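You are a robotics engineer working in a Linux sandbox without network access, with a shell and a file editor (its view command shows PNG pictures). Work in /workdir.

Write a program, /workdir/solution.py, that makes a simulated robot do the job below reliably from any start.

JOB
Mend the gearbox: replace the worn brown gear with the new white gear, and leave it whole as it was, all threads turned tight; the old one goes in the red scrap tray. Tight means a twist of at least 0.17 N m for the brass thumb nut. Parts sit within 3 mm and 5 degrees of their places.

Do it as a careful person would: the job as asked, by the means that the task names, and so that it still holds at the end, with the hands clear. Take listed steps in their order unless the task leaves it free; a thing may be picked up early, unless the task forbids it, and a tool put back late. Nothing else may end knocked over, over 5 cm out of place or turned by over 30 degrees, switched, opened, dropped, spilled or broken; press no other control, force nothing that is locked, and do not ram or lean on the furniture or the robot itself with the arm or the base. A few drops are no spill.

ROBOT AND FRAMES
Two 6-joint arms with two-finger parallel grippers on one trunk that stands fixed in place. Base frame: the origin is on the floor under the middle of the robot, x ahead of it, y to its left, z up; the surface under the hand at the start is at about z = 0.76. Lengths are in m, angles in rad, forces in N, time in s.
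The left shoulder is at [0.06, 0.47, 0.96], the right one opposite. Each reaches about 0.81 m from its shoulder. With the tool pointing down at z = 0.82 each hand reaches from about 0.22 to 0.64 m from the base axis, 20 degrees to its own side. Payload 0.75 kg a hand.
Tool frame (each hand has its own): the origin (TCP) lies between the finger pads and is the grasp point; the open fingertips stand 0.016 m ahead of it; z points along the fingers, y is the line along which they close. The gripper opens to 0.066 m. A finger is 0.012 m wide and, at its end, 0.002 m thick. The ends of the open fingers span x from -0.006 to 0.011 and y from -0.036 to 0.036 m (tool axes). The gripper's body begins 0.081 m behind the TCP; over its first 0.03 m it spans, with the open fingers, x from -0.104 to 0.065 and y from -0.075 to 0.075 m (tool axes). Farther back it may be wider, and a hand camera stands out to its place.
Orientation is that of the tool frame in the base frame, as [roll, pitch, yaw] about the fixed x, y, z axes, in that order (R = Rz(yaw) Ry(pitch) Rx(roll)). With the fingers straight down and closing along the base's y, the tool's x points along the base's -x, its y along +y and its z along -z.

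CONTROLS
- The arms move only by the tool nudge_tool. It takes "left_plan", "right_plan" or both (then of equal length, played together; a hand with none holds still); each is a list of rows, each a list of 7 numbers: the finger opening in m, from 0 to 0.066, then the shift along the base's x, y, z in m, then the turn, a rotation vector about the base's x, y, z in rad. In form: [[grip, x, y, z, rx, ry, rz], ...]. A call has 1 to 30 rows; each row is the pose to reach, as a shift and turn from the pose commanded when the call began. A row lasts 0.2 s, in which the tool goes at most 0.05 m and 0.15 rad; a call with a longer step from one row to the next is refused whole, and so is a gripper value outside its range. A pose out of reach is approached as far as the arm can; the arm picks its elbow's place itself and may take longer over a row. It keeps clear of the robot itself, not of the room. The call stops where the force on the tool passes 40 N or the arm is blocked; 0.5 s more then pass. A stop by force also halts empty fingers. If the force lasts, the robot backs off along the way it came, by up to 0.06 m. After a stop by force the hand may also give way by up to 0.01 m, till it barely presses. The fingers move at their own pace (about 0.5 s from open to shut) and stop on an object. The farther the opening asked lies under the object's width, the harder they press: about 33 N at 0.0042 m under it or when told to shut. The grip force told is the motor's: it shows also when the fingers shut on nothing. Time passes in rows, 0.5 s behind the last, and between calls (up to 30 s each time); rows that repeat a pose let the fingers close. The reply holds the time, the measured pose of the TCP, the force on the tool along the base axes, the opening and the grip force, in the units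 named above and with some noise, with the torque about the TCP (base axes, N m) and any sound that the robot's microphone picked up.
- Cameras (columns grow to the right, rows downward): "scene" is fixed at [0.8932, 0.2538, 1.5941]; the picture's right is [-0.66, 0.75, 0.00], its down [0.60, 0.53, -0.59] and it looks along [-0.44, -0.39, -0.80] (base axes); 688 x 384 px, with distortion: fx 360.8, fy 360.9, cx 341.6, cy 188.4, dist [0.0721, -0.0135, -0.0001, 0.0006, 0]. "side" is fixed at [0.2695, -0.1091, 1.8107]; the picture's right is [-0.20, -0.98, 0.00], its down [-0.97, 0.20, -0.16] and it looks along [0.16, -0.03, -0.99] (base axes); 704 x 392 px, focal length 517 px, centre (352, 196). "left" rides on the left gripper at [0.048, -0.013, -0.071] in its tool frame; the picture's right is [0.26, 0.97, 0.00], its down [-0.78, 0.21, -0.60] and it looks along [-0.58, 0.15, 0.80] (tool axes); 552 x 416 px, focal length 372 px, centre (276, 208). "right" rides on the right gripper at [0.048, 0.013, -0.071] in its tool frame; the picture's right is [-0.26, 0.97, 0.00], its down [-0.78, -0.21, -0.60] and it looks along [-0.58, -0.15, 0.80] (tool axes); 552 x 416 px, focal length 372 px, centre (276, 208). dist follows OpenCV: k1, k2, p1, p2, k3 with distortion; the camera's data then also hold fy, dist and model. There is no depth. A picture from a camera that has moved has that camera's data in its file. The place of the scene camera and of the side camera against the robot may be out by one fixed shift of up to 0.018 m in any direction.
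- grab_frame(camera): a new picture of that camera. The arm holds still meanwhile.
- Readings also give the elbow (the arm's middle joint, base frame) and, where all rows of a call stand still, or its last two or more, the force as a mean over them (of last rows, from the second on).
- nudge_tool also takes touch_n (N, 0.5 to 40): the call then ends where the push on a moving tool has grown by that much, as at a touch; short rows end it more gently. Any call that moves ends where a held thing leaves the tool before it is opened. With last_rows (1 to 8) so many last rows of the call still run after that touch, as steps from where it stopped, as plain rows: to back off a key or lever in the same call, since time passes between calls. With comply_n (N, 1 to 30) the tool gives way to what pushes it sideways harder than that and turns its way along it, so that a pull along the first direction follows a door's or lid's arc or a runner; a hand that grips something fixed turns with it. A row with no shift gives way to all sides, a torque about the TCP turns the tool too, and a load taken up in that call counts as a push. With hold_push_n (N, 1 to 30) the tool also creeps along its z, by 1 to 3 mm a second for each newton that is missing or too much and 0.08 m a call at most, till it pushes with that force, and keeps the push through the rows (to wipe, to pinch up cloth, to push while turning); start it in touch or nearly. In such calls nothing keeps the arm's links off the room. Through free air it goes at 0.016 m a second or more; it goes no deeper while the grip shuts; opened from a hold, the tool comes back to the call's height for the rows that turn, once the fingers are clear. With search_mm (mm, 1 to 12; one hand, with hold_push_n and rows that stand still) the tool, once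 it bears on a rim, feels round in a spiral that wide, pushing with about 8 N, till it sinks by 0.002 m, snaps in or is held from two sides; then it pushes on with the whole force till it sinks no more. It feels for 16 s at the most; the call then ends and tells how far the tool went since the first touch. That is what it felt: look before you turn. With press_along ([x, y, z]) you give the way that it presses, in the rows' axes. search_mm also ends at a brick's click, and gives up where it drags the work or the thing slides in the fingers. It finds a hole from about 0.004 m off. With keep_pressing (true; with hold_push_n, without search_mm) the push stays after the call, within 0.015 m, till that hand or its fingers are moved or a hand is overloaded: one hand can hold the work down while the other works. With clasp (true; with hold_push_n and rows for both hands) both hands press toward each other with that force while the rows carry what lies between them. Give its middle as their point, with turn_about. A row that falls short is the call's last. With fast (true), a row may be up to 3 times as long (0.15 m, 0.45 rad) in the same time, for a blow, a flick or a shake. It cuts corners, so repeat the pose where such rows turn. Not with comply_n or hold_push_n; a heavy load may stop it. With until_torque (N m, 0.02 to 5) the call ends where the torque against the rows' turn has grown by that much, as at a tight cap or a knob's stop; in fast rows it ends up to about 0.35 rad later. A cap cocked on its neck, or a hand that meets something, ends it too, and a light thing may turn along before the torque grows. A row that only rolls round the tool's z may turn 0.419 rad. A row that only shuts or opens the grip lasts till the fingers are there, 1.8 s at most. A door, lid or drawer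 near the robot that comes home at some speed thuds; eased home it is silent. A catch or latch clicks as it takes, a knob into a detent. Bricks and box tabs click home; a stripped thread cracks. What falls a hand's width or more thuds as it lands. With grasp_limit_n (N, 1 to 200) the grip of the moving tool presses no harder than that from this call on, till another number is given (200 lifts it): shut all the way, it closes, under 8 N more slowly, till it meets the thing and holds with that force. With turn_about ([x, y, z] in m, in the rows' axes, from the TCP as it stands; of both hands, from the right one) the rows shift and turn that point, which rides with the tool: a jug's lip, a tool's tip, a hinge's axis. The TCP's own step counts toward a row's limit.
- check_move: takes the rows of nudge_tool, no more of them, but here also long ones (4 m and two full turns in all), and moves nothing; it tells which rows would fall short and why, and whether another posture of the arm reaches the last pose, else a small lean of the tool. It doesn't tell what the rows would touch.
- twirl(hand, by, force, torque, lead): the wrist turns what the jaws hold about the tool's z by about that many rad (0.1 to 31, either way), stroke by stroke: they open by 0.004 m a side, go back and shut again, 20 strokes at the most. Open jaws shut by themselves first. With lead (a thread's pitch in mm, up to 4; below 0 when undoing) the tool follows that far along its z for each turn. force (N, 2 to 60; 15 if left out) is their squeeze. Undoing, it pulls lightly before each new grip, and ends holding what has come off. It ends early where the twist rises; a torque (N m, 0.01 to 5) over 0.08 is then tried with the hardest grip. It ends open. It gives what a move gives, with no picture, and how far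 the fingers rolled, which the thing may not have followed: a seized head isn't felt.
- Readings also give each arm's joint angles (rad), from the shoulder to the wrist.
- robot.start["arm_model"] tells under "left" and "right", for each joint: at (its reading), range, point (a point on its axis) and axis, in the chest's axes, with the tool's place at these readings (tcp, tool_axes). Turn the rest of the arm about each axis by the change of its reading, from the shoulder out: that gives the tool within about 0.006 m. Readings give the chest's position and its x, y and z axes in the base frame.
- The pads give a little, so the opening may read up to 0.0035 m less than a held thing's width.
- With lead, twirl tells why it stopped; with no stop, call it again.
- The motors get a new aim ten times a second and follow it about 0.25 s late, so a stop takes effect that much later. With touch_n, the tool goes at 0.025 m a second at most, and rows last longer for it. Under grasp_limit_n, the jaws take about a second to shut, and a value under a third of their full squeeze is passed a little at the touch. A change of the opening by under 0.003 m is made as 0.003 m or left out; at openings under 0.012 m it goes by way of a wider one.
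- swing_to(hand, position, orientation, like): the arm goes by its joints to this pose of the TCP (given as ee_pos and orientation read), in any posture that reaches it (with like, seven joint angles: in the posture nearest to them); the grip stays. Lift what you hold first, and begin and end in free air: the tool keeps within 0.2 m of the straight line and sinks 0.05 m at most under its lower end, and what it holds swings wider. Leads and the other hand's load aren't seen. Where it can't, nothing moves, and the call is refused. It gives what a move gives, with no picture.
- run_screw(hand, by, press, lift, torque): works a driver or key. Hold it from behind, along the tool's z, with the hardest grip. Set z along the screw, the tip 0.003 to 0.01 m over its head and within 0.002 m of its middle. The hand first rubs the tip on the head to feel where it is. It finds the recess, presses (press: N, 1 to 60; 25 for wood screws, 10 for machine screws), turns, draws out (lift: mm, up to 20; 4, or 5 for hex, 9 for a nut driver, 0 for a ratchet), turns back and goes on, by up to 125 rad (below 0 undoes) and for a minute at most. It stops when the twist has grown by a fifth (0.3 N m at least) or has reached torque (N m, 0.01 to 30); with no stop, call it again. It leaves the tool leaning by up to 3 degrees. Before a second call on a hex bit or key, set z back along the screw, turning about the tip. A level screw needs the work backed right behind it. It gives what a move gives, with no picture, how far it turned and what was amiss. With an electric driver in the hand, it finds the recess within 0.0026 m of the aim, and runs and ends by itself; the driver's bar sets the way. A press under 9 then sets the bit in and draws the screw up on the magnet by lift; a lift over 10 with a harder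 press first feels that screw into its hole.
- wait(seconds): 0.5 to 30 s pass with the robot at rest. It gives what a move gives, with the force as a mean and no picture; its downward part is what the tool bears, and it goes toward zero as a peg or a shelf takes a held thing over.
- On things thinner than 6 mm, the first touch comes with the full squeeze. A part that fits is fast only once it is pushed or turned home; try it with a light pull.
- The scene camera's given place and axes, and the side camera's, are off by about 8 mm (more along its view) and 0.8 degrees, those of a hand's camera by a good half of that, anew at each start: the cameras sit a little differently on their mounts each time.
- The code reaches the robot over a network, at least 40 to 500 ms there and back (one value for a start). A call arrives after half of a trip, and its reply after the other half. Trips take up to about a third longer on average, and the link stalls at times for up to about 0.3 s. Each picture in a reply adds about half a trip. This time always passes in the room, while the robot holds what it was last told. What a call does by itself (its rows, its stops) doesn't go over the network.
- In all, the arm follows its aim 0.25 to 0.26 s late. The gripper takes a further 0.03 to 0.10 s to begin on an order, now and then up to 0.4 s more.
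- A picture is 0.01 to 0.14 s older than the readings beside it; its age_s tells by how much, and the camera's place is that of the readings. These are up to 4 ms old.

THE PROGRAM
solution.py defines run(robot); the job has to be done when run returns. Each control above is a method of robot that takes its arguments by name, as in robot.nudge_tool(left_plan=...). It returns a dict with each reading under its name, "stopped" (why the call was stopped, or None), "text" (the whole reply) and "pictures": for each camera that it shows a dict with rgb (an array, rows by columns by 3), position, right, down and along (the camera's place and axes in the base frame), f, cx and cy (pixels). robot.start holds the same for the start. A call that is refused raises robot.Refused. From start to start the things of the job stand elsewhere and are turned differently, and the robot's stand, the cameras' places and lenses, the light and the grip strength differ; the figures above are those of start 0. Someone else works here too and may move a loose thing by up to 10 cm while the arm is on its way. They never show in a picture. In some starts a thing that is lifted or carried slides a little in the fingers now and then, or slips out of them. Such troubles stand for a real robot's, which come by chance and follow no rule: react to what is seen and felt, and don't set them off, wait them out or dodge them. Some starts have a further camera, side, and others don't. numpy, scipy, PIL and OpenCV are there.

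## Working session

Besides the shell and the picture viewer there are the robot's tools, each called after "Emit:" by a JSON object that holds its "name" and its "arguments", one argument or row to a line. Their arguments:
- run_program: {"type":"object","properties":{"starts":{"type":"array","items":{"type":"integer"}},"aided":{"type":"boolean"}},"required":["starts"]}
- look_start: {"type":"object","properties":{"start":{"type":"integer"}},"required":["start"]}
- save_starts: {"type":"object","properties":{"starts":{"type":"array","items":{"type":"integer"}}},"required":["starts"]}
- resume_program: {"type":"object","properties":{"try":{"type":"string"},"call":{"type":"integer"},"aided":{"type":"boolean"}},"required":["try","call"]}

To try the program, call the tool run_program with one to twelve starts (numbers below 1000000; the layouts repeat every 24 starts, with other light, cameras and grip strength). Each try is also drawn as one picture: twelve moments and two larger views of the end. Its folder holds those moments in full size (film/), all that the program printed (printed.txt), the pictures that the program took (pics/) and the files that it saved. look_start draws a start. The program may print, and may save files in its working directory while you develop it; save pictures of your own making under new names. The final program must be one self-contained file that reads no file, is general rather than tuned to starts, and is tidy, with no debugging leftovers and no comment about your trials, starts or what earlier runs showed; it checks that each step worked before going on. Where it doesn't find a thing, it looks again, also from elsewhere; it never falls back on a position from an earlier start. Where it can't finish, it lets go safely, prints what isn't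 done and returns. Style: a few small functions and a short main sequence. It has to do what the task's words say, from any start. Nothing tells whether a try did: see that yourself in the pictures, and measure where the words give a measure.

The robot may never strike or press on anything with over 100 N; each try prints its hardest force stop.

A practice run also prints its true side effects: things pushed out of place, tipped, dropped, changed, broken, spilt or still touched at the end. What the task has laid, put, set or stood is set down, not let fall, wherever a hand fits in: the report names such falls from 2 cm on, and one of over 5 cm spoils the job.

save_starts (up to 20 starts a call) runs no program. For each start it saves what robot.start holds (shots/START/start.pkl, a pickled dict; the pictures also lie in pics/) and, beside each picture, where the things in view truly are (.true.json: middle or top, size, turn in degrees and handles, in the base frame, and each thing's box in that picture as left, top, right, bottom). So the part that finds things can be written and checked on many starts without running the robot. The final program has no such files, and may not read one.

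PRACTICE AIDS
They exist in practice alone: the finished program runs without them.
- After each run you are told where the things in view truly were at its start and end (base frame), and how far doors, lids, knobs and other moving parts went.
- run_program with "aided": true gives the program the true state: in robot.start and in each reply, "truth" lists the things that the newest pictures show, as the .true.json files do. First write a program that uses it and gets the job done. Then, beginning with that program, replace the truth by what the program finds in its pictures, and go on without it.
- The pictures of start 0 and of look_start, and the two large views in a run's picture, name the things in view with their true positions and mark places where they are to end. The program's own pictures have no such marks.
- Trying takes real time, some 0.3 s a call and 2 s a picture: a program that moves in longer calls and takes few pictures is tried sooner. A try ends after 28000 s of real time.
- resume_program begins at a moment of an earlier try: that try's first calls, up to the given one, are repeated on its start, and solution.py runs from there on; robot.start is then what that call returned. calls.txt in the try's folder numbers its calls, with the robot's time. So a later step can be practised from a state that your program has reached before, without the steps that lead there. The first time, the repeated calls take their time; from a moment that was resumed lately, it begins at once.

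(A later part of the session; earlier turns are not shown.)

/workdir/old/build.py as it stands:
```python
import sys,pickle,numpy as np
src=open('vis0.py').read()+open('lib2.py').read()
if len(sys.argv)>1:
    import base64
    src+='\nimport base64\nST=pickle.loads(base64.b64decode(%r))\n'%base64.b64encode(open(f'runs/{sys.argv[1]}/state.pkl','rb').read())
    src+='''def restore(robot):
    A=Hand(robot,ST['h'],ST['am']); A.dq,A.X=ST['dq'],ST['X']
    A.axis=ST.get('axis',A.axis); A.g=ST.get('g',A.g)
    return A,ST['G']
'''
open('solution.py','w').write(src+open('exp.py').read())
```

View /workdir/v/a.png

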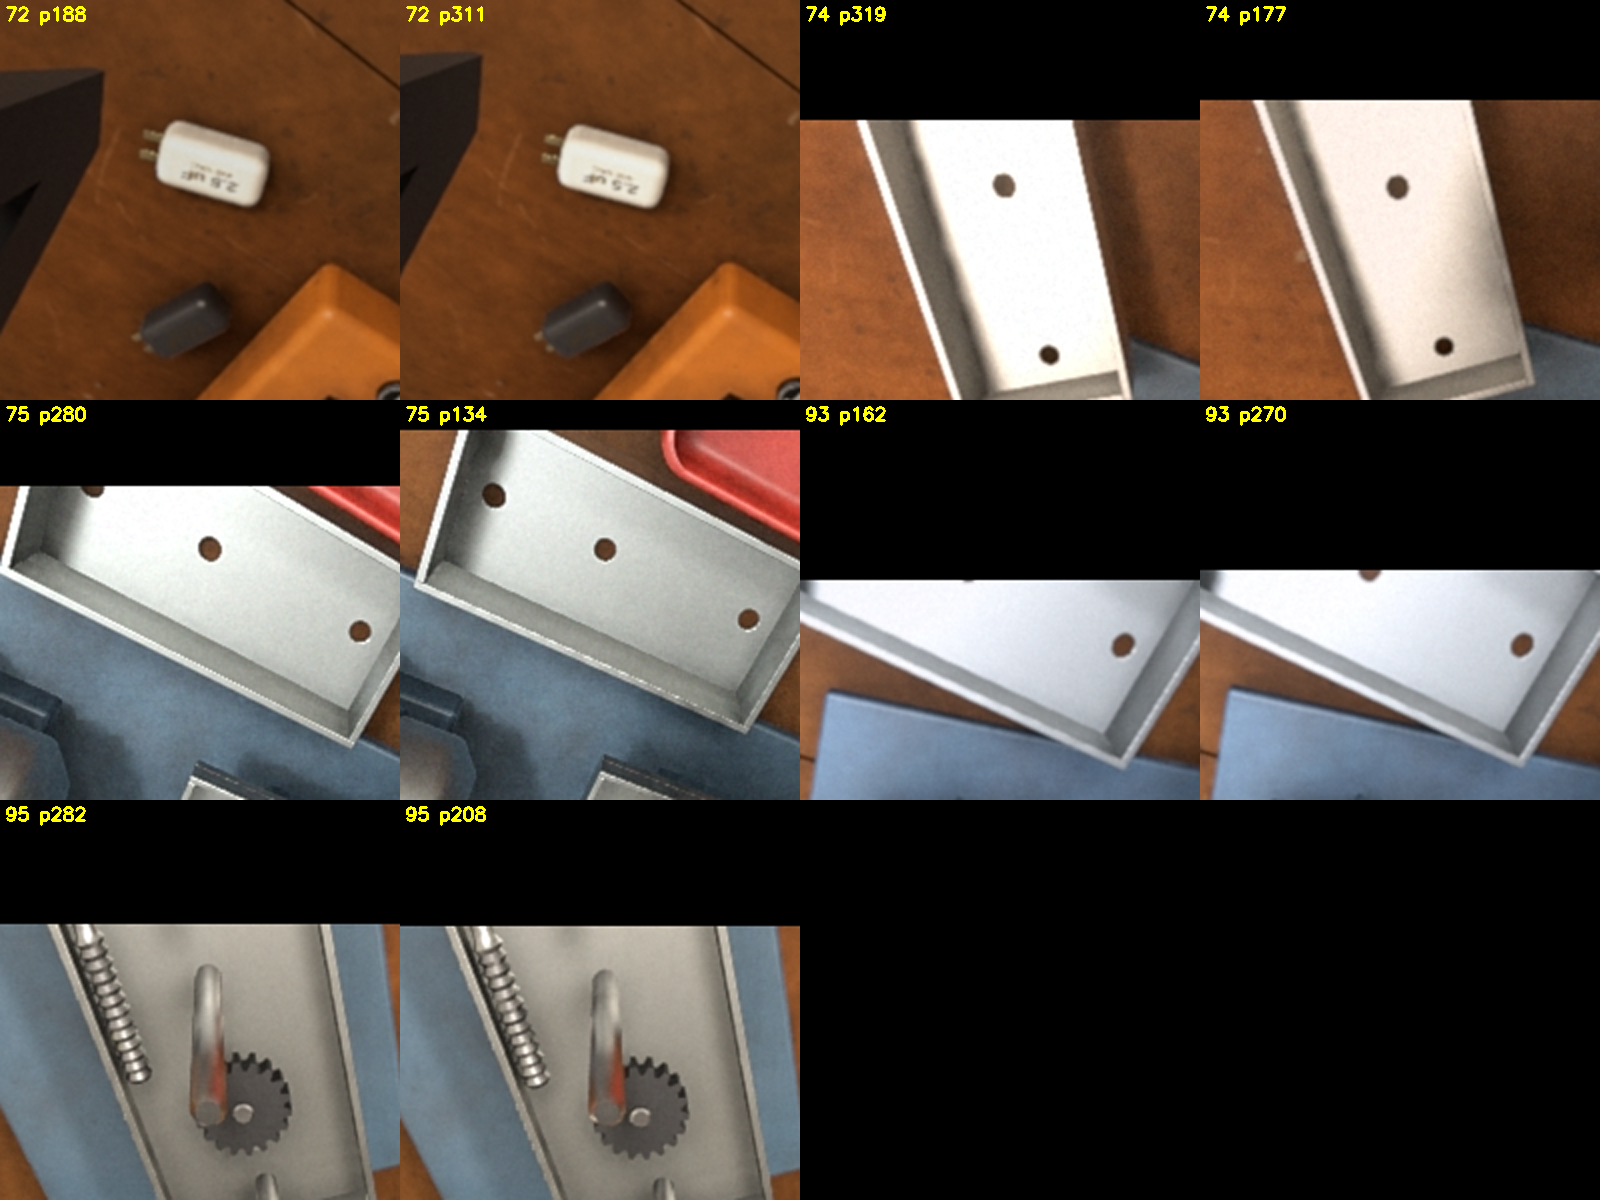

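```bash
cd /workdir; ls; wc -l src/*.py; cat build.py
```

```text
__pycache__
build.py
core.py
drop.py
drop2.py
drop3.py
drop4.py
exp.py
lg.sh
lib2.py
mont.py
mv.py
old
pics
plot.py
runs
sb.sh
shots
solution.py
src
start0
tools.py
v
vis0.py
  221 src/a_geometry.py
  159 src/b_view.py
  240 src/c_hand.py
  365 src/d_find.py
  598 src/e_job.py
  136 src/z_dev.py
 1719 total
import sys,pickle,base64,zlib,glob,argparse
p=argparse.ArgumentParser(); p.add_argument('--final',action='store_true'); p.add_argument('--resume'); p.add_argument('--last',type=int,default=99); p.add_argument('--extra'); a=p.parse_args()
src=''.join(open(f).read() for f in sorted(glob.glob('src/[a-y]_*.py')))
open('core.py','w').write(src)
if not a.final:
    src+=open('src/z_dev.py').read()+f'\nLAST={a.last}\nRESUME=None\n'
    if a.resume:
        raw=open(a.resume,'rb').read(); print('resume at call',pickle.loads(raw)['calls'])
        src+='import zlib\nRESUME=pickle.loads(zlib.decompress(base64.b64decode(%r)))\n'%base64.b64encode(zlib.compress(raw))
    if a.extra: src+=open(a.extra).read()
else: src=''.join(l for l in src.splitlines(True) if not l.lstrip().startswith('log('))
open('solution.py','w').write(src)
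```

```bash
cd /workdir; cat src/a_geometry.py src/b_view.py
```

```text
"""Swaps the gearbox's worn gear for the new one and puts the gearbox together again.

Things are found by fitting their edges to the hand cameras' pictures. Poses are 4x4 matrices in
the base frame; shapes are written in mm. The gearbox's frame lies on top of its cover, with x
toward the motor. A part's frame lies at the foot of its bore.
"""
from contextlib import suppress

import cv2
import numpy as np
from numpy.linalg import inv, norm
from scipy.linalg import eigvalsh
from scipy.optimize import least_squares
from scipy.spatial import ConvexHull
from scipy.spatial.transform import Rotation

MM = 0.001
TABLE = 0.76
BOX_TOP = TABLE + 0.086
CARRY = 0.935  # height of the tool at which a held part clears the gearbox


class Unfinished(Exception):
    """A step could not be done."""


class Setback(Exception):
    """A step went wrong and is worth another go."""


# ---------------------------------------------------------------- poses

def pose(rotation=np.eye(3), place=(0, 0, 0)):
    result = np.eye(4)
    result[:3, :3], result[:3, 3] = rotation, place
    return result


def shift(x=0.0, y=0.0, z=0.0):
    return pose(place=(x, y, z))


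def turn(x=0.0, y=0.0, z=0.0):
    return pose(Rotation.from_rotvec([x, y, z]).as_matrix())


def twist(vector):
    return shift(*vector[:3]) @ turn(*vector[3:])


def untwist(frame):
    return np.r_[frame[:3, 3], Rotation.from_matrix(frame[:3, :3]).as_rotvec()]


def apply(frame, points):
    return np.asarray(points) @ frame[:3, :3].T + frame[:3, 3]


def gap(start, end):
    """Shift and rotation vector, along the base's axes, from one pose to another."""
    return np.r_[end[:3, 3] - start[:3, 3], untwist(end @ inv(start))[3:]]


def heading(frame):
    return np.arctan2(frame[1, 0], frame[0, 0])


def tilt(frame):
    return np.arccos(np.clip(frame[2, 2], -1, 1))


def level(frame):
    return shift(*frame[:3, 3]) @ turn(z=heading(frame))


def at_height(frame, z):
    return shift(z=z - frame[2, 3]) @ frame


def wrap(angle):
    return (angle + np.pi) % (2 * np.pi) - np.pi


DOWN = turn(y=np.pi)
ROUND = np.arange(24) * np.pi / 12


# ---------------------------------------------------------------- shapes

def segment(a, b, step=2.0):
    """Points along a straight edge, each followed by the edge's direction."""
    a, b = np.array(a, float), np.array(b, float)
    count = max(1, int(norm(b - a) / step))
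    points = a + np.outer((np.arange(count) + 0.5) / count, b - a)
    return np.hstack([points * MM, np.tile((b - a) / norm(b - a), (count, 1))])


def contour(corners, z, step=2.0):
    return np.vstack([segment((*corners[i - 1], z), (*corners[i], z), step) for i in range(len(corners))])


def oblong(x0, x1, y0, y1):
    return [(x0, y0), (x1, y0), (x1, y1), (x0, y1)]


def circle(radius, x=0.0, count=16):
    return [(x + radius * np.cos(a), radius * np.sin(a)) for a in np.arange(count) * 2 * np.pi / count]


def ring(radius, z, x=0.0):
    count = max(12, int(radius * 3.2))
    return contour(circle(radius / np.cos(np.pi / count), x, count), z, 100)


def solid(points, grow=-0.4):
    """The planes that bound the convex hull of some points."""
    planes = np.unique(ConvexHull(np.array(points) * MM).equations.round(6), axis=0)
    return planes - [0, 0, 0, grow * MM]


def prism(corners, z0, z1):
    return solid([(*corner, z) for corner in corners for z in (z0, z1)])


def hidden(eye, points, solids):
    result = np.zeros(len(points), bool)
    for planes in solids:
        rate = (points - eye) @ planes[:, :3].T + 1e-12
        crossing = -(planes[:, :3] @ eye + planes[:, 3]) / rate
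        enter = np.where(rate < 0, crossing, -np.inf).max(1)
        leave = np.where(rate > 0, crossing, np.inf).min(1)
        result |= (enter < leave) & (enter < 1) & (leave > 0)
    return result


class Shape:
    """Sharp edges, upright cylinders (x, radius, z0, z1), the solids that can hide them, and rounded
    rims (x, radius, z), of which only the half that is an outline makes an edge."""

    def __init__(self, edges=(), posts=(), solids=(), rims=()):
        self.edges, self.posts, self.solids, self.rims = list(edges), list(posts), list(solids), list(rims)

    def __add__(self, other):
        return Shape(self.edges + other.edges, self.posts + other.posts, self.solids + other.solids,
                     self.rims + other.rims)

    def moved(self, x, z):
        return Shape([edge + [x * MM, 0, z * MM, 0, 0, 0] for edge in self.edges],
                     [(at + x, radius, z0 + z, z1 + z) for at, radius, z0, z1 in self.posts],
                     [planes @ shift(-x * MM, 0, -z * MM) for planes in self.solids],
                     [(at + x, radius, top + z) for at, radius, top in self.rims])

    def outline(self, eye):
        """The edges that show from a point of view."""
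        edges = list(self.edges)
        for x, radius, z0, z1 in self.posts:
            way = eye[:2] / MM - [x, 0]
            spread = np.arccos(min(1, radius / (norm(way) + 1e-9)))
            for angle in np.arctan2(way[1], way[0]) + np.array([spread, -spread]):
                flank = x + radius * np.cos(angle), radius * np.sin(angle)
                edges.append(segment((*flank, z0), (*flank, z1)))
        for x, radius, z in self.rims:
            rim = ring(radius, z, x)
            edges.append(rim[(rim[:, :2] - [x * MM, 0]) @ (eye[:2] - [x * MM, 0]) * (eye[2] - z * MM) < 0])
        edges = np.vstack(edges)
        return edges[~hidden(eye, edges[:, :3], self.solids)]


def drum(radius, z0, z1):
    return Shape([ring(radius, z0), ring(radius, z1)], [(0, radius, z0, z1)], [prism(circle(radius), z0, z1)])


def pin(x, radius, top):
    return Shape([ring(2, top, x)], [(x, radius, -37, top - 2)], [prism(circle(radius, x), -40, top - 1)])


def finger_edges(width):
    lines = [((0.5, -0.07, 17.2), (8, 0.08, 17.5), 0.9), ((10, 4.13, 12), (19.1, 24.9, -35), 1.7),
             ((-2.78, 0.46, 12), (-20, 5.2, -35), 1.7)]
    return Shape([segment(*[(x, side * (width / MM / 2 + y), z) for x, y, z in (a, b)], step)
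                  for a, b, step in lines for side in (1, -1)])


FINGER = np.array([(17.5, 0, 8.5, 1.5), (12, -3, 10.2, 4.2), (-55, -28, 23, 34)])  # z, x from, x to, thickness


def finger_points(width, cuts=FINGER, count=2):
    """Points on the inner and outer edges of some cuts through the two fingers."""
    return np.array([[(x, side * (width / MM / 2 + y), z) for z, x0, x1, thick in cuts
                      for x in np.linspace(x0, x1, count) for y in (0, thick)] for side in (1, -1)]) * MM


def finger_solids(width):
    return [solid(points / MM, 0.5) for points in finger_points(width)]


TEETH = [(radius * np.cos(angle), radius * np.sin(angle)) for k in range(28)
         for radius, angle in zip((16, 17.95, 17.95, 16), (k + np.array([-0.4, -0.16, 0.16, 0.4])) * np.pi / 14)]
ARROW = [(-38.8, 1.94), (-20.8, 1.94), (-20.8, 6.7), (-9.2, 0), (-20.8, -6.7), (-20.8, -1.94), (-38.8, -1.94)]
LID = oblong(-65.6, 49.6, -28.05, 28.05)
CASE = oblong(-57.6, 57.6, -28.05, 28.05)
PLATE = oblong(-75.4, 186, -44.3, 75.8)

GEAR = drum(8, 9, 21) + Shape([ring(3.16, 0), ring(3.16, 21), contour(TEETH, 0), contour(TEETH, 9)],
                              solids=[prism(circle(15.5), 0, 9), prism(circle(18.6), 3.8, 5.2)])
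COLLAR = drum(10, 0, 12) + Shape([ring(3.3, 0), ring(3.3, 12)])
NUT = drum(6.9, 1, 9) + drum(12.45, 9, 19.2) + Shape([ring(3.07, 1), ring(3.07, 19.2)])
KNOB = Shape([ring(3.1, 0), ring(7, 0), ring(7, 12.3), ring(10.65, 15.8)], [(0, 7, 0, 12.3), (0, 10.7, 16.1, 24.5)],
             [prism(circle(7), 0, 17), prism(circle(10.7), 15.8, 25)], [(0, 10.65, 25.1)])
COVER_TOP = Shape([contour(LID, 30, 2.3), contour(ARROW, 30.5)] + [ring(3.55, 30, x) for x in (-54, 0, 38)],
                  solids=[prism(LID, 0, 30)])
COVER = COVER_TOP + Shape([contour(LID, 0, 2.3)] + [segment((*corner, 0), (*corner, 30)) for corner in LID])
MOTOR = solid([(x, 17 + y, z - 34) for y, z in circle(50) for x in (88, 200)])
FRAME = (Shape([contour(PLATE, -79, 4.2), contour(CASE, -42, 3.8)],
               solids=[prism(CASE, -42, -38), MOTOR, prism(oblong(88, 200, -30, 60), -79, -34),
                       prism(oblong(57, 90, 8, 32), -46, -22)])
         + pin(8, 3, 30) + pin(46, 2.85, 12) + pin(-46, 2.85, 12))
RIM = Shape([contour(oblong(-57.5, 57.5, -28, 28), -30, 2.3), contour(oblong(-55.5, 55.5, -26, 26), -30, 2.3),
             ring(2.3, -29, -21.3)],
            solids=[prism(oblong(-57.5, 57.5, y - 1, y + 1), -42, -30) for y in (-27, 27)]
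            + [prism(oblong(x - 1, x + 1, -28, 28), -42, -30) for x in (-56.5, 56.5)])


# ---------------------------------------------------------------- pictures

FREE = np.array([8 * MM] * 3 + [0.05] * 3)  # how far a fit may stray from its guess
UPRIGHT = np.array([5 * MM] * 3 + [0.003, 0.003, 0.05])
FLAT = UPRIGHT * [1, 1, 0.02, 1, 1, 1]


class View:
    """A hand camera's picture, with the camera's pose and the solids that stand in its way."""

    def __init__(self, picture, camera, blinds):
        self.rgb, self.focal = picture["rgb"], picture["f"]
        self.centre = np.array([picture["cx"], picture["cy"]]) - 0.5
        self.camera, self.blinds = camera, blinds
        self.tone = cv2.GaussianBlur(np.sqrt(self.rgb.astype(np.float32) + 8), (0, 0), 0.7)
        self.glare = cv2.erode(self.rgb.min(2), np.ones((3, 3))) > 232
        self.ridges = None

    def pixel(self, points):
        return points[..., :2] / points[..., 2:] * self.focal + self.centre

    def shows(self, points):
        """Which points (camera's axes) lie in the picture, above the gripper's rail, and unhidden."""
        spot = self.pixel(points)
        inside = (points[:, 2] > 0.02) & (spot > 3).all(1) & (spot < [self.rgb.shape[1] - 4, 300]).all(1)
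        inside[inside] = ~hidden(np.zeros(3), points[inside], self.blinds)
        return inside

    def colours(self, points, solids=()):
        """The colours at points of the base frame, NaN where they don't show."""
        local = apply(inv(self.camera), points)
        seen = self.shows(local)
        seen[seen] = ~hidden(self.camera[:3, 3], points[seen], solids)
        column, row = self.pixel(local[seen]).round().astype(int).T
        result = np.full(points.shape, np.nan, np.float32)
        result[seen] = cv2.medianBlur(self.rgb, 3)[row, column] + 4.0
        return result

    def edges(self, shape, local):
        """A shape's visible edge points, their pixels and their normals in the picture."""
        edges = shape.outline(inv(local)[:3, 3])
        edges = edges[self.shows(apply(local, edges[:, :3]))]
        spot = self.pixel(apply(local, edges[:, :3]))
        along = self.pixel(apply(local, edges[:, :3] + 1e-4 * edges[:, 3:])) - spot
        return edges[:, :3], spot, along[:, ::-1] * [1, -1] / (norm(along, axis=1, keepdims=True) + 1e-12)

    def share_shown(self, shape, frame):
        local = inv(self.camera) @ frame
        return self.shows(apply(local, shape.outline(inv(local)[:3, 3])[:, :3])).mean()

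    def nearest_edges(self, spot, normal, reach):
        """The picture's edge next to each pixel, along its normal, and how far it can be trusted."""
        steps = np.arange(-reach - 1, reach + 1.01, 0.5)
        profile = 0
        for aside in (-1.2, 0, 1.2):
            probe = spot[:, None] + steps[:, None] * normal[:, None] + aside * normal[:, None, ::-1] * [-1, 1]
            profile = profile + cv2.remap(self.tone, probe.astype(np.float32), None, cv2.INTER_LINEAR,
                                          borderMode=cv2.BORDER_REPLICATE) / 3
        slope = norm(profile[:, 2:] - profile[:, :-2], axis=2)
        peak = (slope[:, 1:-1] >= slope[:, :-2]) & (slope[:, 1:-1] > slope[:, 2:])
        merit = np.minimum(slope[:, 1:-1], 1.2) * peak * np.exp(-0.75 * (steps[2:-2] / reach) ** 2)
        best = merit.argmax(1)
        a, b, c = (slope[np.arange(len(best)), best + k] for k in range(3))
        offset = steps[best + 2] + 0.5 * np.clip(0.5 * (a - c) / np.minimum(a - 2 * b + c, -1e-6), -1, 1)
        return spot + offset[:, None] * normal, np.clip((b - 0.12) / 0.4, 0, 1) * (merit.max(1) > 0)

    def fit(self, shape, guess, slack=FREE, reaches=(8, 5, 3, 2, 2)):
        """Refines a pose; also gives the share of the shape's edges that the picture bears out."""
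        local = start = inv(self.camera) @ guess
        prior = np.diag(1 / slack ** 2)
        for reach in reaches:
            points, spot, normal = self.edges(shape, local)
            if len(points) < 20:
                return guess, 0.0
            found, trust = self.nearest_edges(spot, normal, reach)
            for k in range(4):
                seen = apply(local, points)
                miss = ((self.pixel(seen) - found) * normal).sum(1)
                pull = np.c_[normal, -(normal * seen[:, :2]).sum(1) / seen[:, 2]] * self.focal / seen[:, 2:]
                pull = pull @ local[:3, :3]
                slopes = np.hstack([pull, np.cross(points, pull)])
                scale = max(0.6, reach / (1.5 + k))
                weighted = slopes.T * trust / (1 + (miss / scale) ** 2) ** 2 / scale ** 2
                local = local @ twist(-np.linalg.solve(weighted @ slopes + prior,
                                                       weighted @ miss + prior @ untwist(inv(start) @ local)))
        good = (abs(miss) < 0.8) & (trust > 0.3)
        self.matches = points[good], found[good], normal[good]
        return self.camera @ local, good.sum() / (self.weights(spot, good).sum() + 5)

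    def weights(self, spot, good):
        """An edge that is missed counts for little where the picture is washed out."""
        column, row = spot.round().astype(int).T
        return np.where(self.glare[row, column] & ~good, 0.35, 1)

    def proof(self, shape, frame):
        """A stricter share, for things that may be anywhere: edges of every direction have to be borne out,
        and many edges count for more than few."""
        points, spot, normal = self.edges(shape, inv(self.camera) @ frame)
        if len(points) < 20:
            return 0.0
        found, trust = self.nearest_edges(spot, normal, 2)
        good = (norm(found - spot, axis=1) < 0.8) & (trust > 0.3)
        crowd = (norm(spot[:, None] - spot, axis=2) < 1.5).sum(1)
        return eigvalsh(normal.T * (good / crowd) @ normal,
                        normal.T * (self.weights(spot, good) / crowd) @ normal + 8 * np.eye(2))[0]

    def ridge_maps(self):
        """For eight directions, how strongly an edge runs near each pixel."""
        if self.ridges is None:
            across, down = cv2.Sobel(self.tone, -1, 1, 0) / 8, cv2.Sobel(self.tone, -1, 0, 1) / 8
            slopes = [np.minimum(norm(across * np.cos(a) + down * np.sin(a), axis=2), 0.6)
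                      for a in np.arange(8) * np.pi / 8]
            peaks = [cv2.dilate(np.maximum(slopes[k] - 0.7 * slopes[k - 4], 0), np.ones((5, 5))) for k in range(8)]
            self.ridges = np.array([np.pad(cv2.GaussianBlur(peak, (0, 0), 2), 100) for peak in peaks])
        return self.ridges

    def ridge_score(self, normal, spots):
        """How well edges with these normals lie on the picture's, for any number of sets of their pixels."""
        ways = np.round(np.arctan2(normal[:, 1], normal[:, 0]) * 8 / np.pi).astype(int) % 8
        ridges = self.ridge_maps()
        column, row = np.moveaxis((spots.round().astype(int) + 100).clip(0, np.array(ridges.shape[:0:-1]) - 1), -1, 0)
        return ridges[ways, row, column].mean(-1)

    def sweep(self, shape, guess, reach):
        """Moves a guess across the picture, by up to so many pixels, to where its edges fit best."""
        local = inv(self.camera) @ guess
        points, spot, normal = self.edges(shape, local)
        if len(points) < 20:
            return guess
        ways = np.round(np.arctan2(normal[:, 1], normal[:, 0]) * 8 / np.pi).astype(int) % 8
        ridges, size = self.ridge_maps(), 2 * reach + 1
        score = sum(ridges[way][v:v + size, u:u + size]
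                    for (u, v), way in zip(spot.round().astype(int) + 100 - reach, ways))
        down, across = np.array(np.unravel_index(score.argmax(), score.shape)) - reach
        scale = apply(local, points)[:, 2].mean() / self.focal
        return self.camera @ shift(across * scale, down * scale) @ local

    def choose(self, shape, guesses):
        """The one among many like poses whose edges fit best, and how well."""
        local = inv(self.camera) @ guesses
        points, _, normal = self.edges(shape, local[len(local) // 2])
        if len(points) < 20:
            return guesses[0], 0.0
        seen = local[:, :3] @ np.c_[points, np.ones(len(points))].T
        scores = self.ridge_score(normal, self.pixel(seen.transpose(0, 2, 1)))
        return guesses[scores.argmax()], scores.max() * len(points) / (len(points) + 30)

    def match(self, shape, guesses, reach, slack=FREE):
        """The best fit that can be had from any of the guesses."""
        fits = [self.fit(shape, self.sweep(shape, guess @ turn(z=phase), reach), slack)
                for guess in guesses for phase in ((0, 0.075, 0.15) if shape is GEAR else (0,))]
        return max(fits, key=lambda fit: fit[1])

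    def track(self, shape, guess, slack=FREE, reach=30):
        """Fits a shape that should be about where it was."""
        near = self.fit(shape, guess, slack)
        return near if near[1] > 0.72 else max(near, self.match(shape, [guess], reach, slack), key=lambda fit: fit[1])
```

```bash
cd /workdir; cat src/c_hand.py
```

```text
# ---------------------------------------------------------------- arms

WRIST = 0.2  # from the wrist's centre to the tool
REACH = 0.581  # how far from the shoulder the wrist's centre is taken for fine work
PLAY = np.array([0.011, 0.034, 0.03, 0.006, -0.009, 0.012])  # joint travel that overcomes friction
EASE = np.array([0.004, 0, 0, 0.002, 0, 0.004])  # joint travel that stops the creep after a move
JOINTS = np.array([(-3, -1.8, -0.1, -1.4, 0.3, -2.95), (3, 1.2, 3.1, 1.4, 2.1, 2.95)])  # the ranges that are used
STILL = np.zeros(6)


def ramp(start, end, step=0.04, angle=0.13):
    count = int(np.ceil(max(1, norm((end - start)[:3]) / step, norm((end - start)[3:]) / angle)))
    return [start + (end - start) * k / count for k in range(1, count + 1)]


class Hand:
    """One arm with its gripper and camera. Poses are true ones, as far as it is calibrated."""

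    def __init__(self, robot, side):
        self.robot, self.side, self.reply = robot, side, robot.start
        self.model = robot.start["arm_model"][side]
        self.chest = shift(*robot.start["chest position"])
        self.shoulder = apply(self.chest, self.model["point"][1])
        self.sign = k = 1 if side == "left" else -1
        axes = [[0.2561 * k, -0.776, -0.5763], [0.9666, 0.2047 * k, 0.1539 * k], [-0.0014 * k, -0.5965, 0.8026]]
        self.mount = self.drawn_mount = pose(Rotation.from_matrix(axes).as_matrix(), (0.0485, -0.0125 * k, -0.0709))
        self.offsets = np.zeros(6)  # of the joints from their readings
        self.axis = None  # the commanded direction of the fingers, as long as it is known
        self.opening = 0.066
        self.other, self.resting = None, True
        self.part = self.hold = None  # what it holds, and that part's pose in the tool's frame
        self.heard = ""  # all sounds so far

    def reading(self, name):
        return np.array(self.reply[f"{self.side}_{name}"])

    @property
    def joints(self):
        return np.delete(self.reading("joint angles"), 2)

    @property
    def roll(self):
        return -self.sign * (self.joints[5] + self.offsets[5])

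    @property
    def width(self):
        return float(self.reading("gripper_width"))

    @property
    def read(self):
        return pose(Rotation.from_euler("xyz", self.reading("orientation")).as_matrix(), self.reading("ee_pos"))

    @property
    def tool(self):
        return self.correction(self.joints, self.offsets) @ self.read

    def correction(self, joints, offsets):
        return self.forward(joints + offsets)[0] @ inv(self.forward(joints)[0])

    def forward(self, joints):
        """The tool's pose and Jacobian at these joint angles."""
        frame, hinges = self.chest, []
        for k, angle in zip((0, 1, 3, 4, 5, 6), joints):
            axis, point = np.array(self.model["axis"][k]), np.array(self.model["point"][k])
            axis = axis / norm(axis)
            hinges.append((frame[:3, :3] @ axis, apply(frame, point)))
            frame = frame @ shift(*point) @ turn(*axis * (angle - self.model["at"][k])) @ shift(*-point)
        frame = frame @ pose(Rotation.from_matrix(np.array(self.model["tool_axes"]).T).as_matrix(), self.model["tcp"])
        axes, points = np.array(hinges).transpose(1, 0, 2)
        return frame, np.hstack([np.cross(axes, frame[:3, 3] - points), axes]).T

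    def inverse(self, target):
        """The joint readings at which the tool has this pose."""
        joints = self.joints
        for _ in range(60):
            frame, slopes = self.forward(joints)
            step = np.linalg.solve(slopes.T @ slopes + 1e-5 * np.eye(6), slopes.T @ gap(frame, target))
            joints = joints + step * min(1, 0.2 / (abs(step).max() + 1e-12))
            if abs(step).max() < 1e-5:
                break
        return np.r_[joints[:5], wrap(joints[5])] - self.offsets

    def easiest(self, targets, cost):
        """The cheapest of some poses that the joints allow, after its cost."""
        for price, k in sorted((cost(target), k) for k, target in enumerate(targets))[:30]:
            joints = self.inverse(targets[k])
            if (JOINTS[0] < joints).all() and (joints < JOINTS[1]).all():
                return price, targets[k]
        return np.inf, min(targets, key=cost)

    def way_to(self, target):
        return gap(self.read, self.forward(self.inverse(target))[0])

    def radius(self, points):
        return norm(np.asarray(points)[..., :2] - self.shoulder[:2], axis=-1)

    def stretch(self, target):
        return norm(apply(target, (0, 0, -WRIST)) - self.shoulder)

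    def facing(self, place):
        """The tool pointing down at a place, with its wrist unrolled."""
        x, y = np.asarray(place)[:2] - self.shoulder[:2]
        return shift(*place) @ turn(z=np.arctan2(y, x)) @ DOWN

    def viewpoint(self, place, distance, roll=0.0, lean=0.0, aside=0.0):
        """A pose within reach from which the camera sees a place between the fingers."""
        sight = apply(self.mount, np.array([0, -0.25, 1]) * distance)
        for more in np.arange(0, 0.9, 0.05):
            target = self.facing(place) @ turn(-aside, -lean - more) @ turn(z=roll) @ shift(*-sight)
            if self.stretch(target) < 0.57:
                break
        return target

    def send(self, rows, openings=None, **options):
        """Plays rows of shifts and turns and tells why they were stopped, if they were."""
        plan = [[float(opening), *map(float, row)] for opening, row in zip(openings or [self.opening] * 30, rows)]
        self.reply = self.robot.nudge_tool(**{f"{self.side}_plan": plan}, **options)
        self.heard += self.reply.get("heard") or ""
        stop = self.reply["stopped"]
        self.axis = None if stop or self.axis is None else apply(turn(*rows[-1][3:]), self.axis)
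        if self.part and (self.width < 8 * MM or "left the tool" in (stop or "")):
            raise Setback(f"the {self.part.name} slipped out of the fingers")
        if "passed its limit" in (stop or "") or "blocked" in (stop or ""):
            raise Setback(f"the {self.side} hand ran into something")
        return stop

    def swing(self, target):
        """Goes by the joints, which also makes the commanded pose a known one."""
        joints = self.inverse(target)
        frame = self.forward(joints)[0]
        self.reply = self.robot.swing_to(hand=self.side, position=frame[:3, 3].tolist(),
                                         orientation=Rotation.from_matrix(frame[:3, :3]).as_euler("xyz").tolist(),
                                         like=np.insert(joints, 2, 0).tolist())
        self.axis = frame[:3, 2]

    def go(self, *targets, step=0.04, **options):
        """Moves through poses, to within some millimetres."""
        rows = [STILL]
        for target in targets:
            rows += ramp(rows[-1], self.way_to(target), step)
        rows, done, stop = rows[1:] + rows[-1:], STILL, None
        while rows and not stop:
            stop = self.send([gap(twist(done), twist(row)) for row in rows[:30]], **options)
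            rows, done = rows[30:], rows[:30][-1]
        return stop

    def raised(self, target):
        """A pose, lifted to a height that clears everything and drawn in to where that can be reached."""
        target = at_height(target, max(CARRY, target[2, 3]))
        if self.part:
            target = shift(z=max(0, CARRY - 0.035 - self.part.bottom(target @ self.hold))) @ target
        inward = (self.shoulder - target[:3, 3]) * [1, 1, 0]
        return shift(*inward / norm(inward) * max(0, self.stretch(target) - 0.588)) @ target

    def travel(self, target):
        """Moves to a pose by way of a height that clears everything, once the other hand is out of the way."""
        if not self.other.resting:
            self.other.rest()
        self.resting = False
        for _ in range(3):  # a long turn could go the wrong way round, so the wrist rolls first
            high, way = self.raised(self.tool), self.inverse(target) - self.joints
            if abs(way[5]) > max(0.5, 2.3 - abs(way[0])):
                self.go(high, high @ turn(z=-self.sign * np.clip(way[5], -2.5, 2.5)))
        self.go(self.raised(self.tool), self.raised(target), target)
        if norm(gap(self.tool, target)[:3]) > 0.04:
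            raise Setback(f"the {self.side} arm doesn't get where it should")

    def slack(self, way):
        """The move that takes up the friction of the three big joints toward the given directions."""
        frame, slopes = self.forward(self.joints)
        torque = -(slopes[:3] + np.cross(slopes[3:].T, -WRIST * frame[:3, 2]).T).T @ self.reading("force")
        lever = self.radius(apply(frame, (0, 0, -WRIST))) / 0.5
        middle, friction = np.array([0, -0.7 * lever, -0.15]), np.array([0.5, 2.1 * lever, 1.2])
        return slopes[:, :3] @ (friction * (way[:3] - np.clip((torque[:3] - middle) / friction, -2, 2))) * 0.0068

    def relax(self):
        self.send([self.slack(STILL)] * 3)

    def line(self, target, step=0.004):
        """A short straight move that allows for the joints' friction."""
        start = self.slack(np.clip((self.inverse(target) - self.joints) / 0.008, -1, 1))
        end = start + self.way_to(target)
        step = max(step, norm((end - start)[:3]) / 24)
        return self.send(ramp(STILL, start) + ramp(start, end, step) + [end] * 2)

    def press(self, force, rows=3):
        self.send([STILL] * rows, hold_push_n=force, press_along=[0, 0, -1])

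    def settle(self, target, again=False):
        """Comes to a pose with every joint moving its usual way, so that friction leaves the same error."""
        slopes = self.forward(self.inverse(target))[1]
        end = self.way_to(target) + (slopes @ EASE if again else self.slack(np.ones(6)))
        back = end - slopes @ PLAY
        self.send(ramp(STILL, back, 0.03) + [back] + ramp(back, end, 0.008) + [end] * 2 + [end - slopes @ EASE] * 2)

    def servo(self, target, measure, sideways, upward, again=False):
        """Settles on a pose, and again for as long as measure() gives one that is too far off."""
        for k in range(6):
            self.settle(target, again or k > 0)
            target = measure()
            miss = gap(self.tool, target)
            if norm(miss[:2]) < sideways * (1 + k / 4) and abs(miss[2]) < upward * (1 + k / 4):
                break
        return target

    def rolling(self, angle, step=0.415):
        count = int(np.ceil(abs(angle) / step)) or 1
        axis = self.read[:3, 2] if self.axis is None else self.axis
        return [np.r_[0, 0, 0, axis * angle * k / count] for k in range(1, count + 1)]

    def roll_to(self, angle):
        rows = self.rolling(angle - self.roll)
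        self.send(rows + rows[-1:])

    def grip(self, opening):
        self.opening = opening
        self.send([STILL] * 2, grasp_limit_n=200)

    def look(self):
        picture = self.robot.grab_frame(camera=self.side)["pictures"][self.side]
        return View(picture, self.tool @ self.mount, [planes @ self.mount for planes in finger_solids(self.width)])

    def look_at(self, place, distance, **attitude):
        self.travel(self.viewpoint(place, distance, **attitude))
        return self.look()

    def find_fingers(self, view):
        """Tells the camera's seat on the gripper from where the fingers show."""
        blinds, view.blinds = view.blinds, []
        shape, slack = finger_edges(self.width), np.repeat([5 * MM, 0.01], 3)
        guesses = [view.camera @ shift(z=depth * MM) @ inv(self.mount) for depth in range(-15, 16, 3)]
        tool, share = view.fit(shape, view.match(shape, guesses, 40, slack)[0], slack, (2, 2))
        view.blinds = blinds
        return (inv(tool) @ view.camera, view.matches) if share > 0.7 else (self.mount, None)

    def rest(self):
        self.travel(self.facing((0.3, 0.52 * self.sign, 1.03)))
        self.resting = True
```

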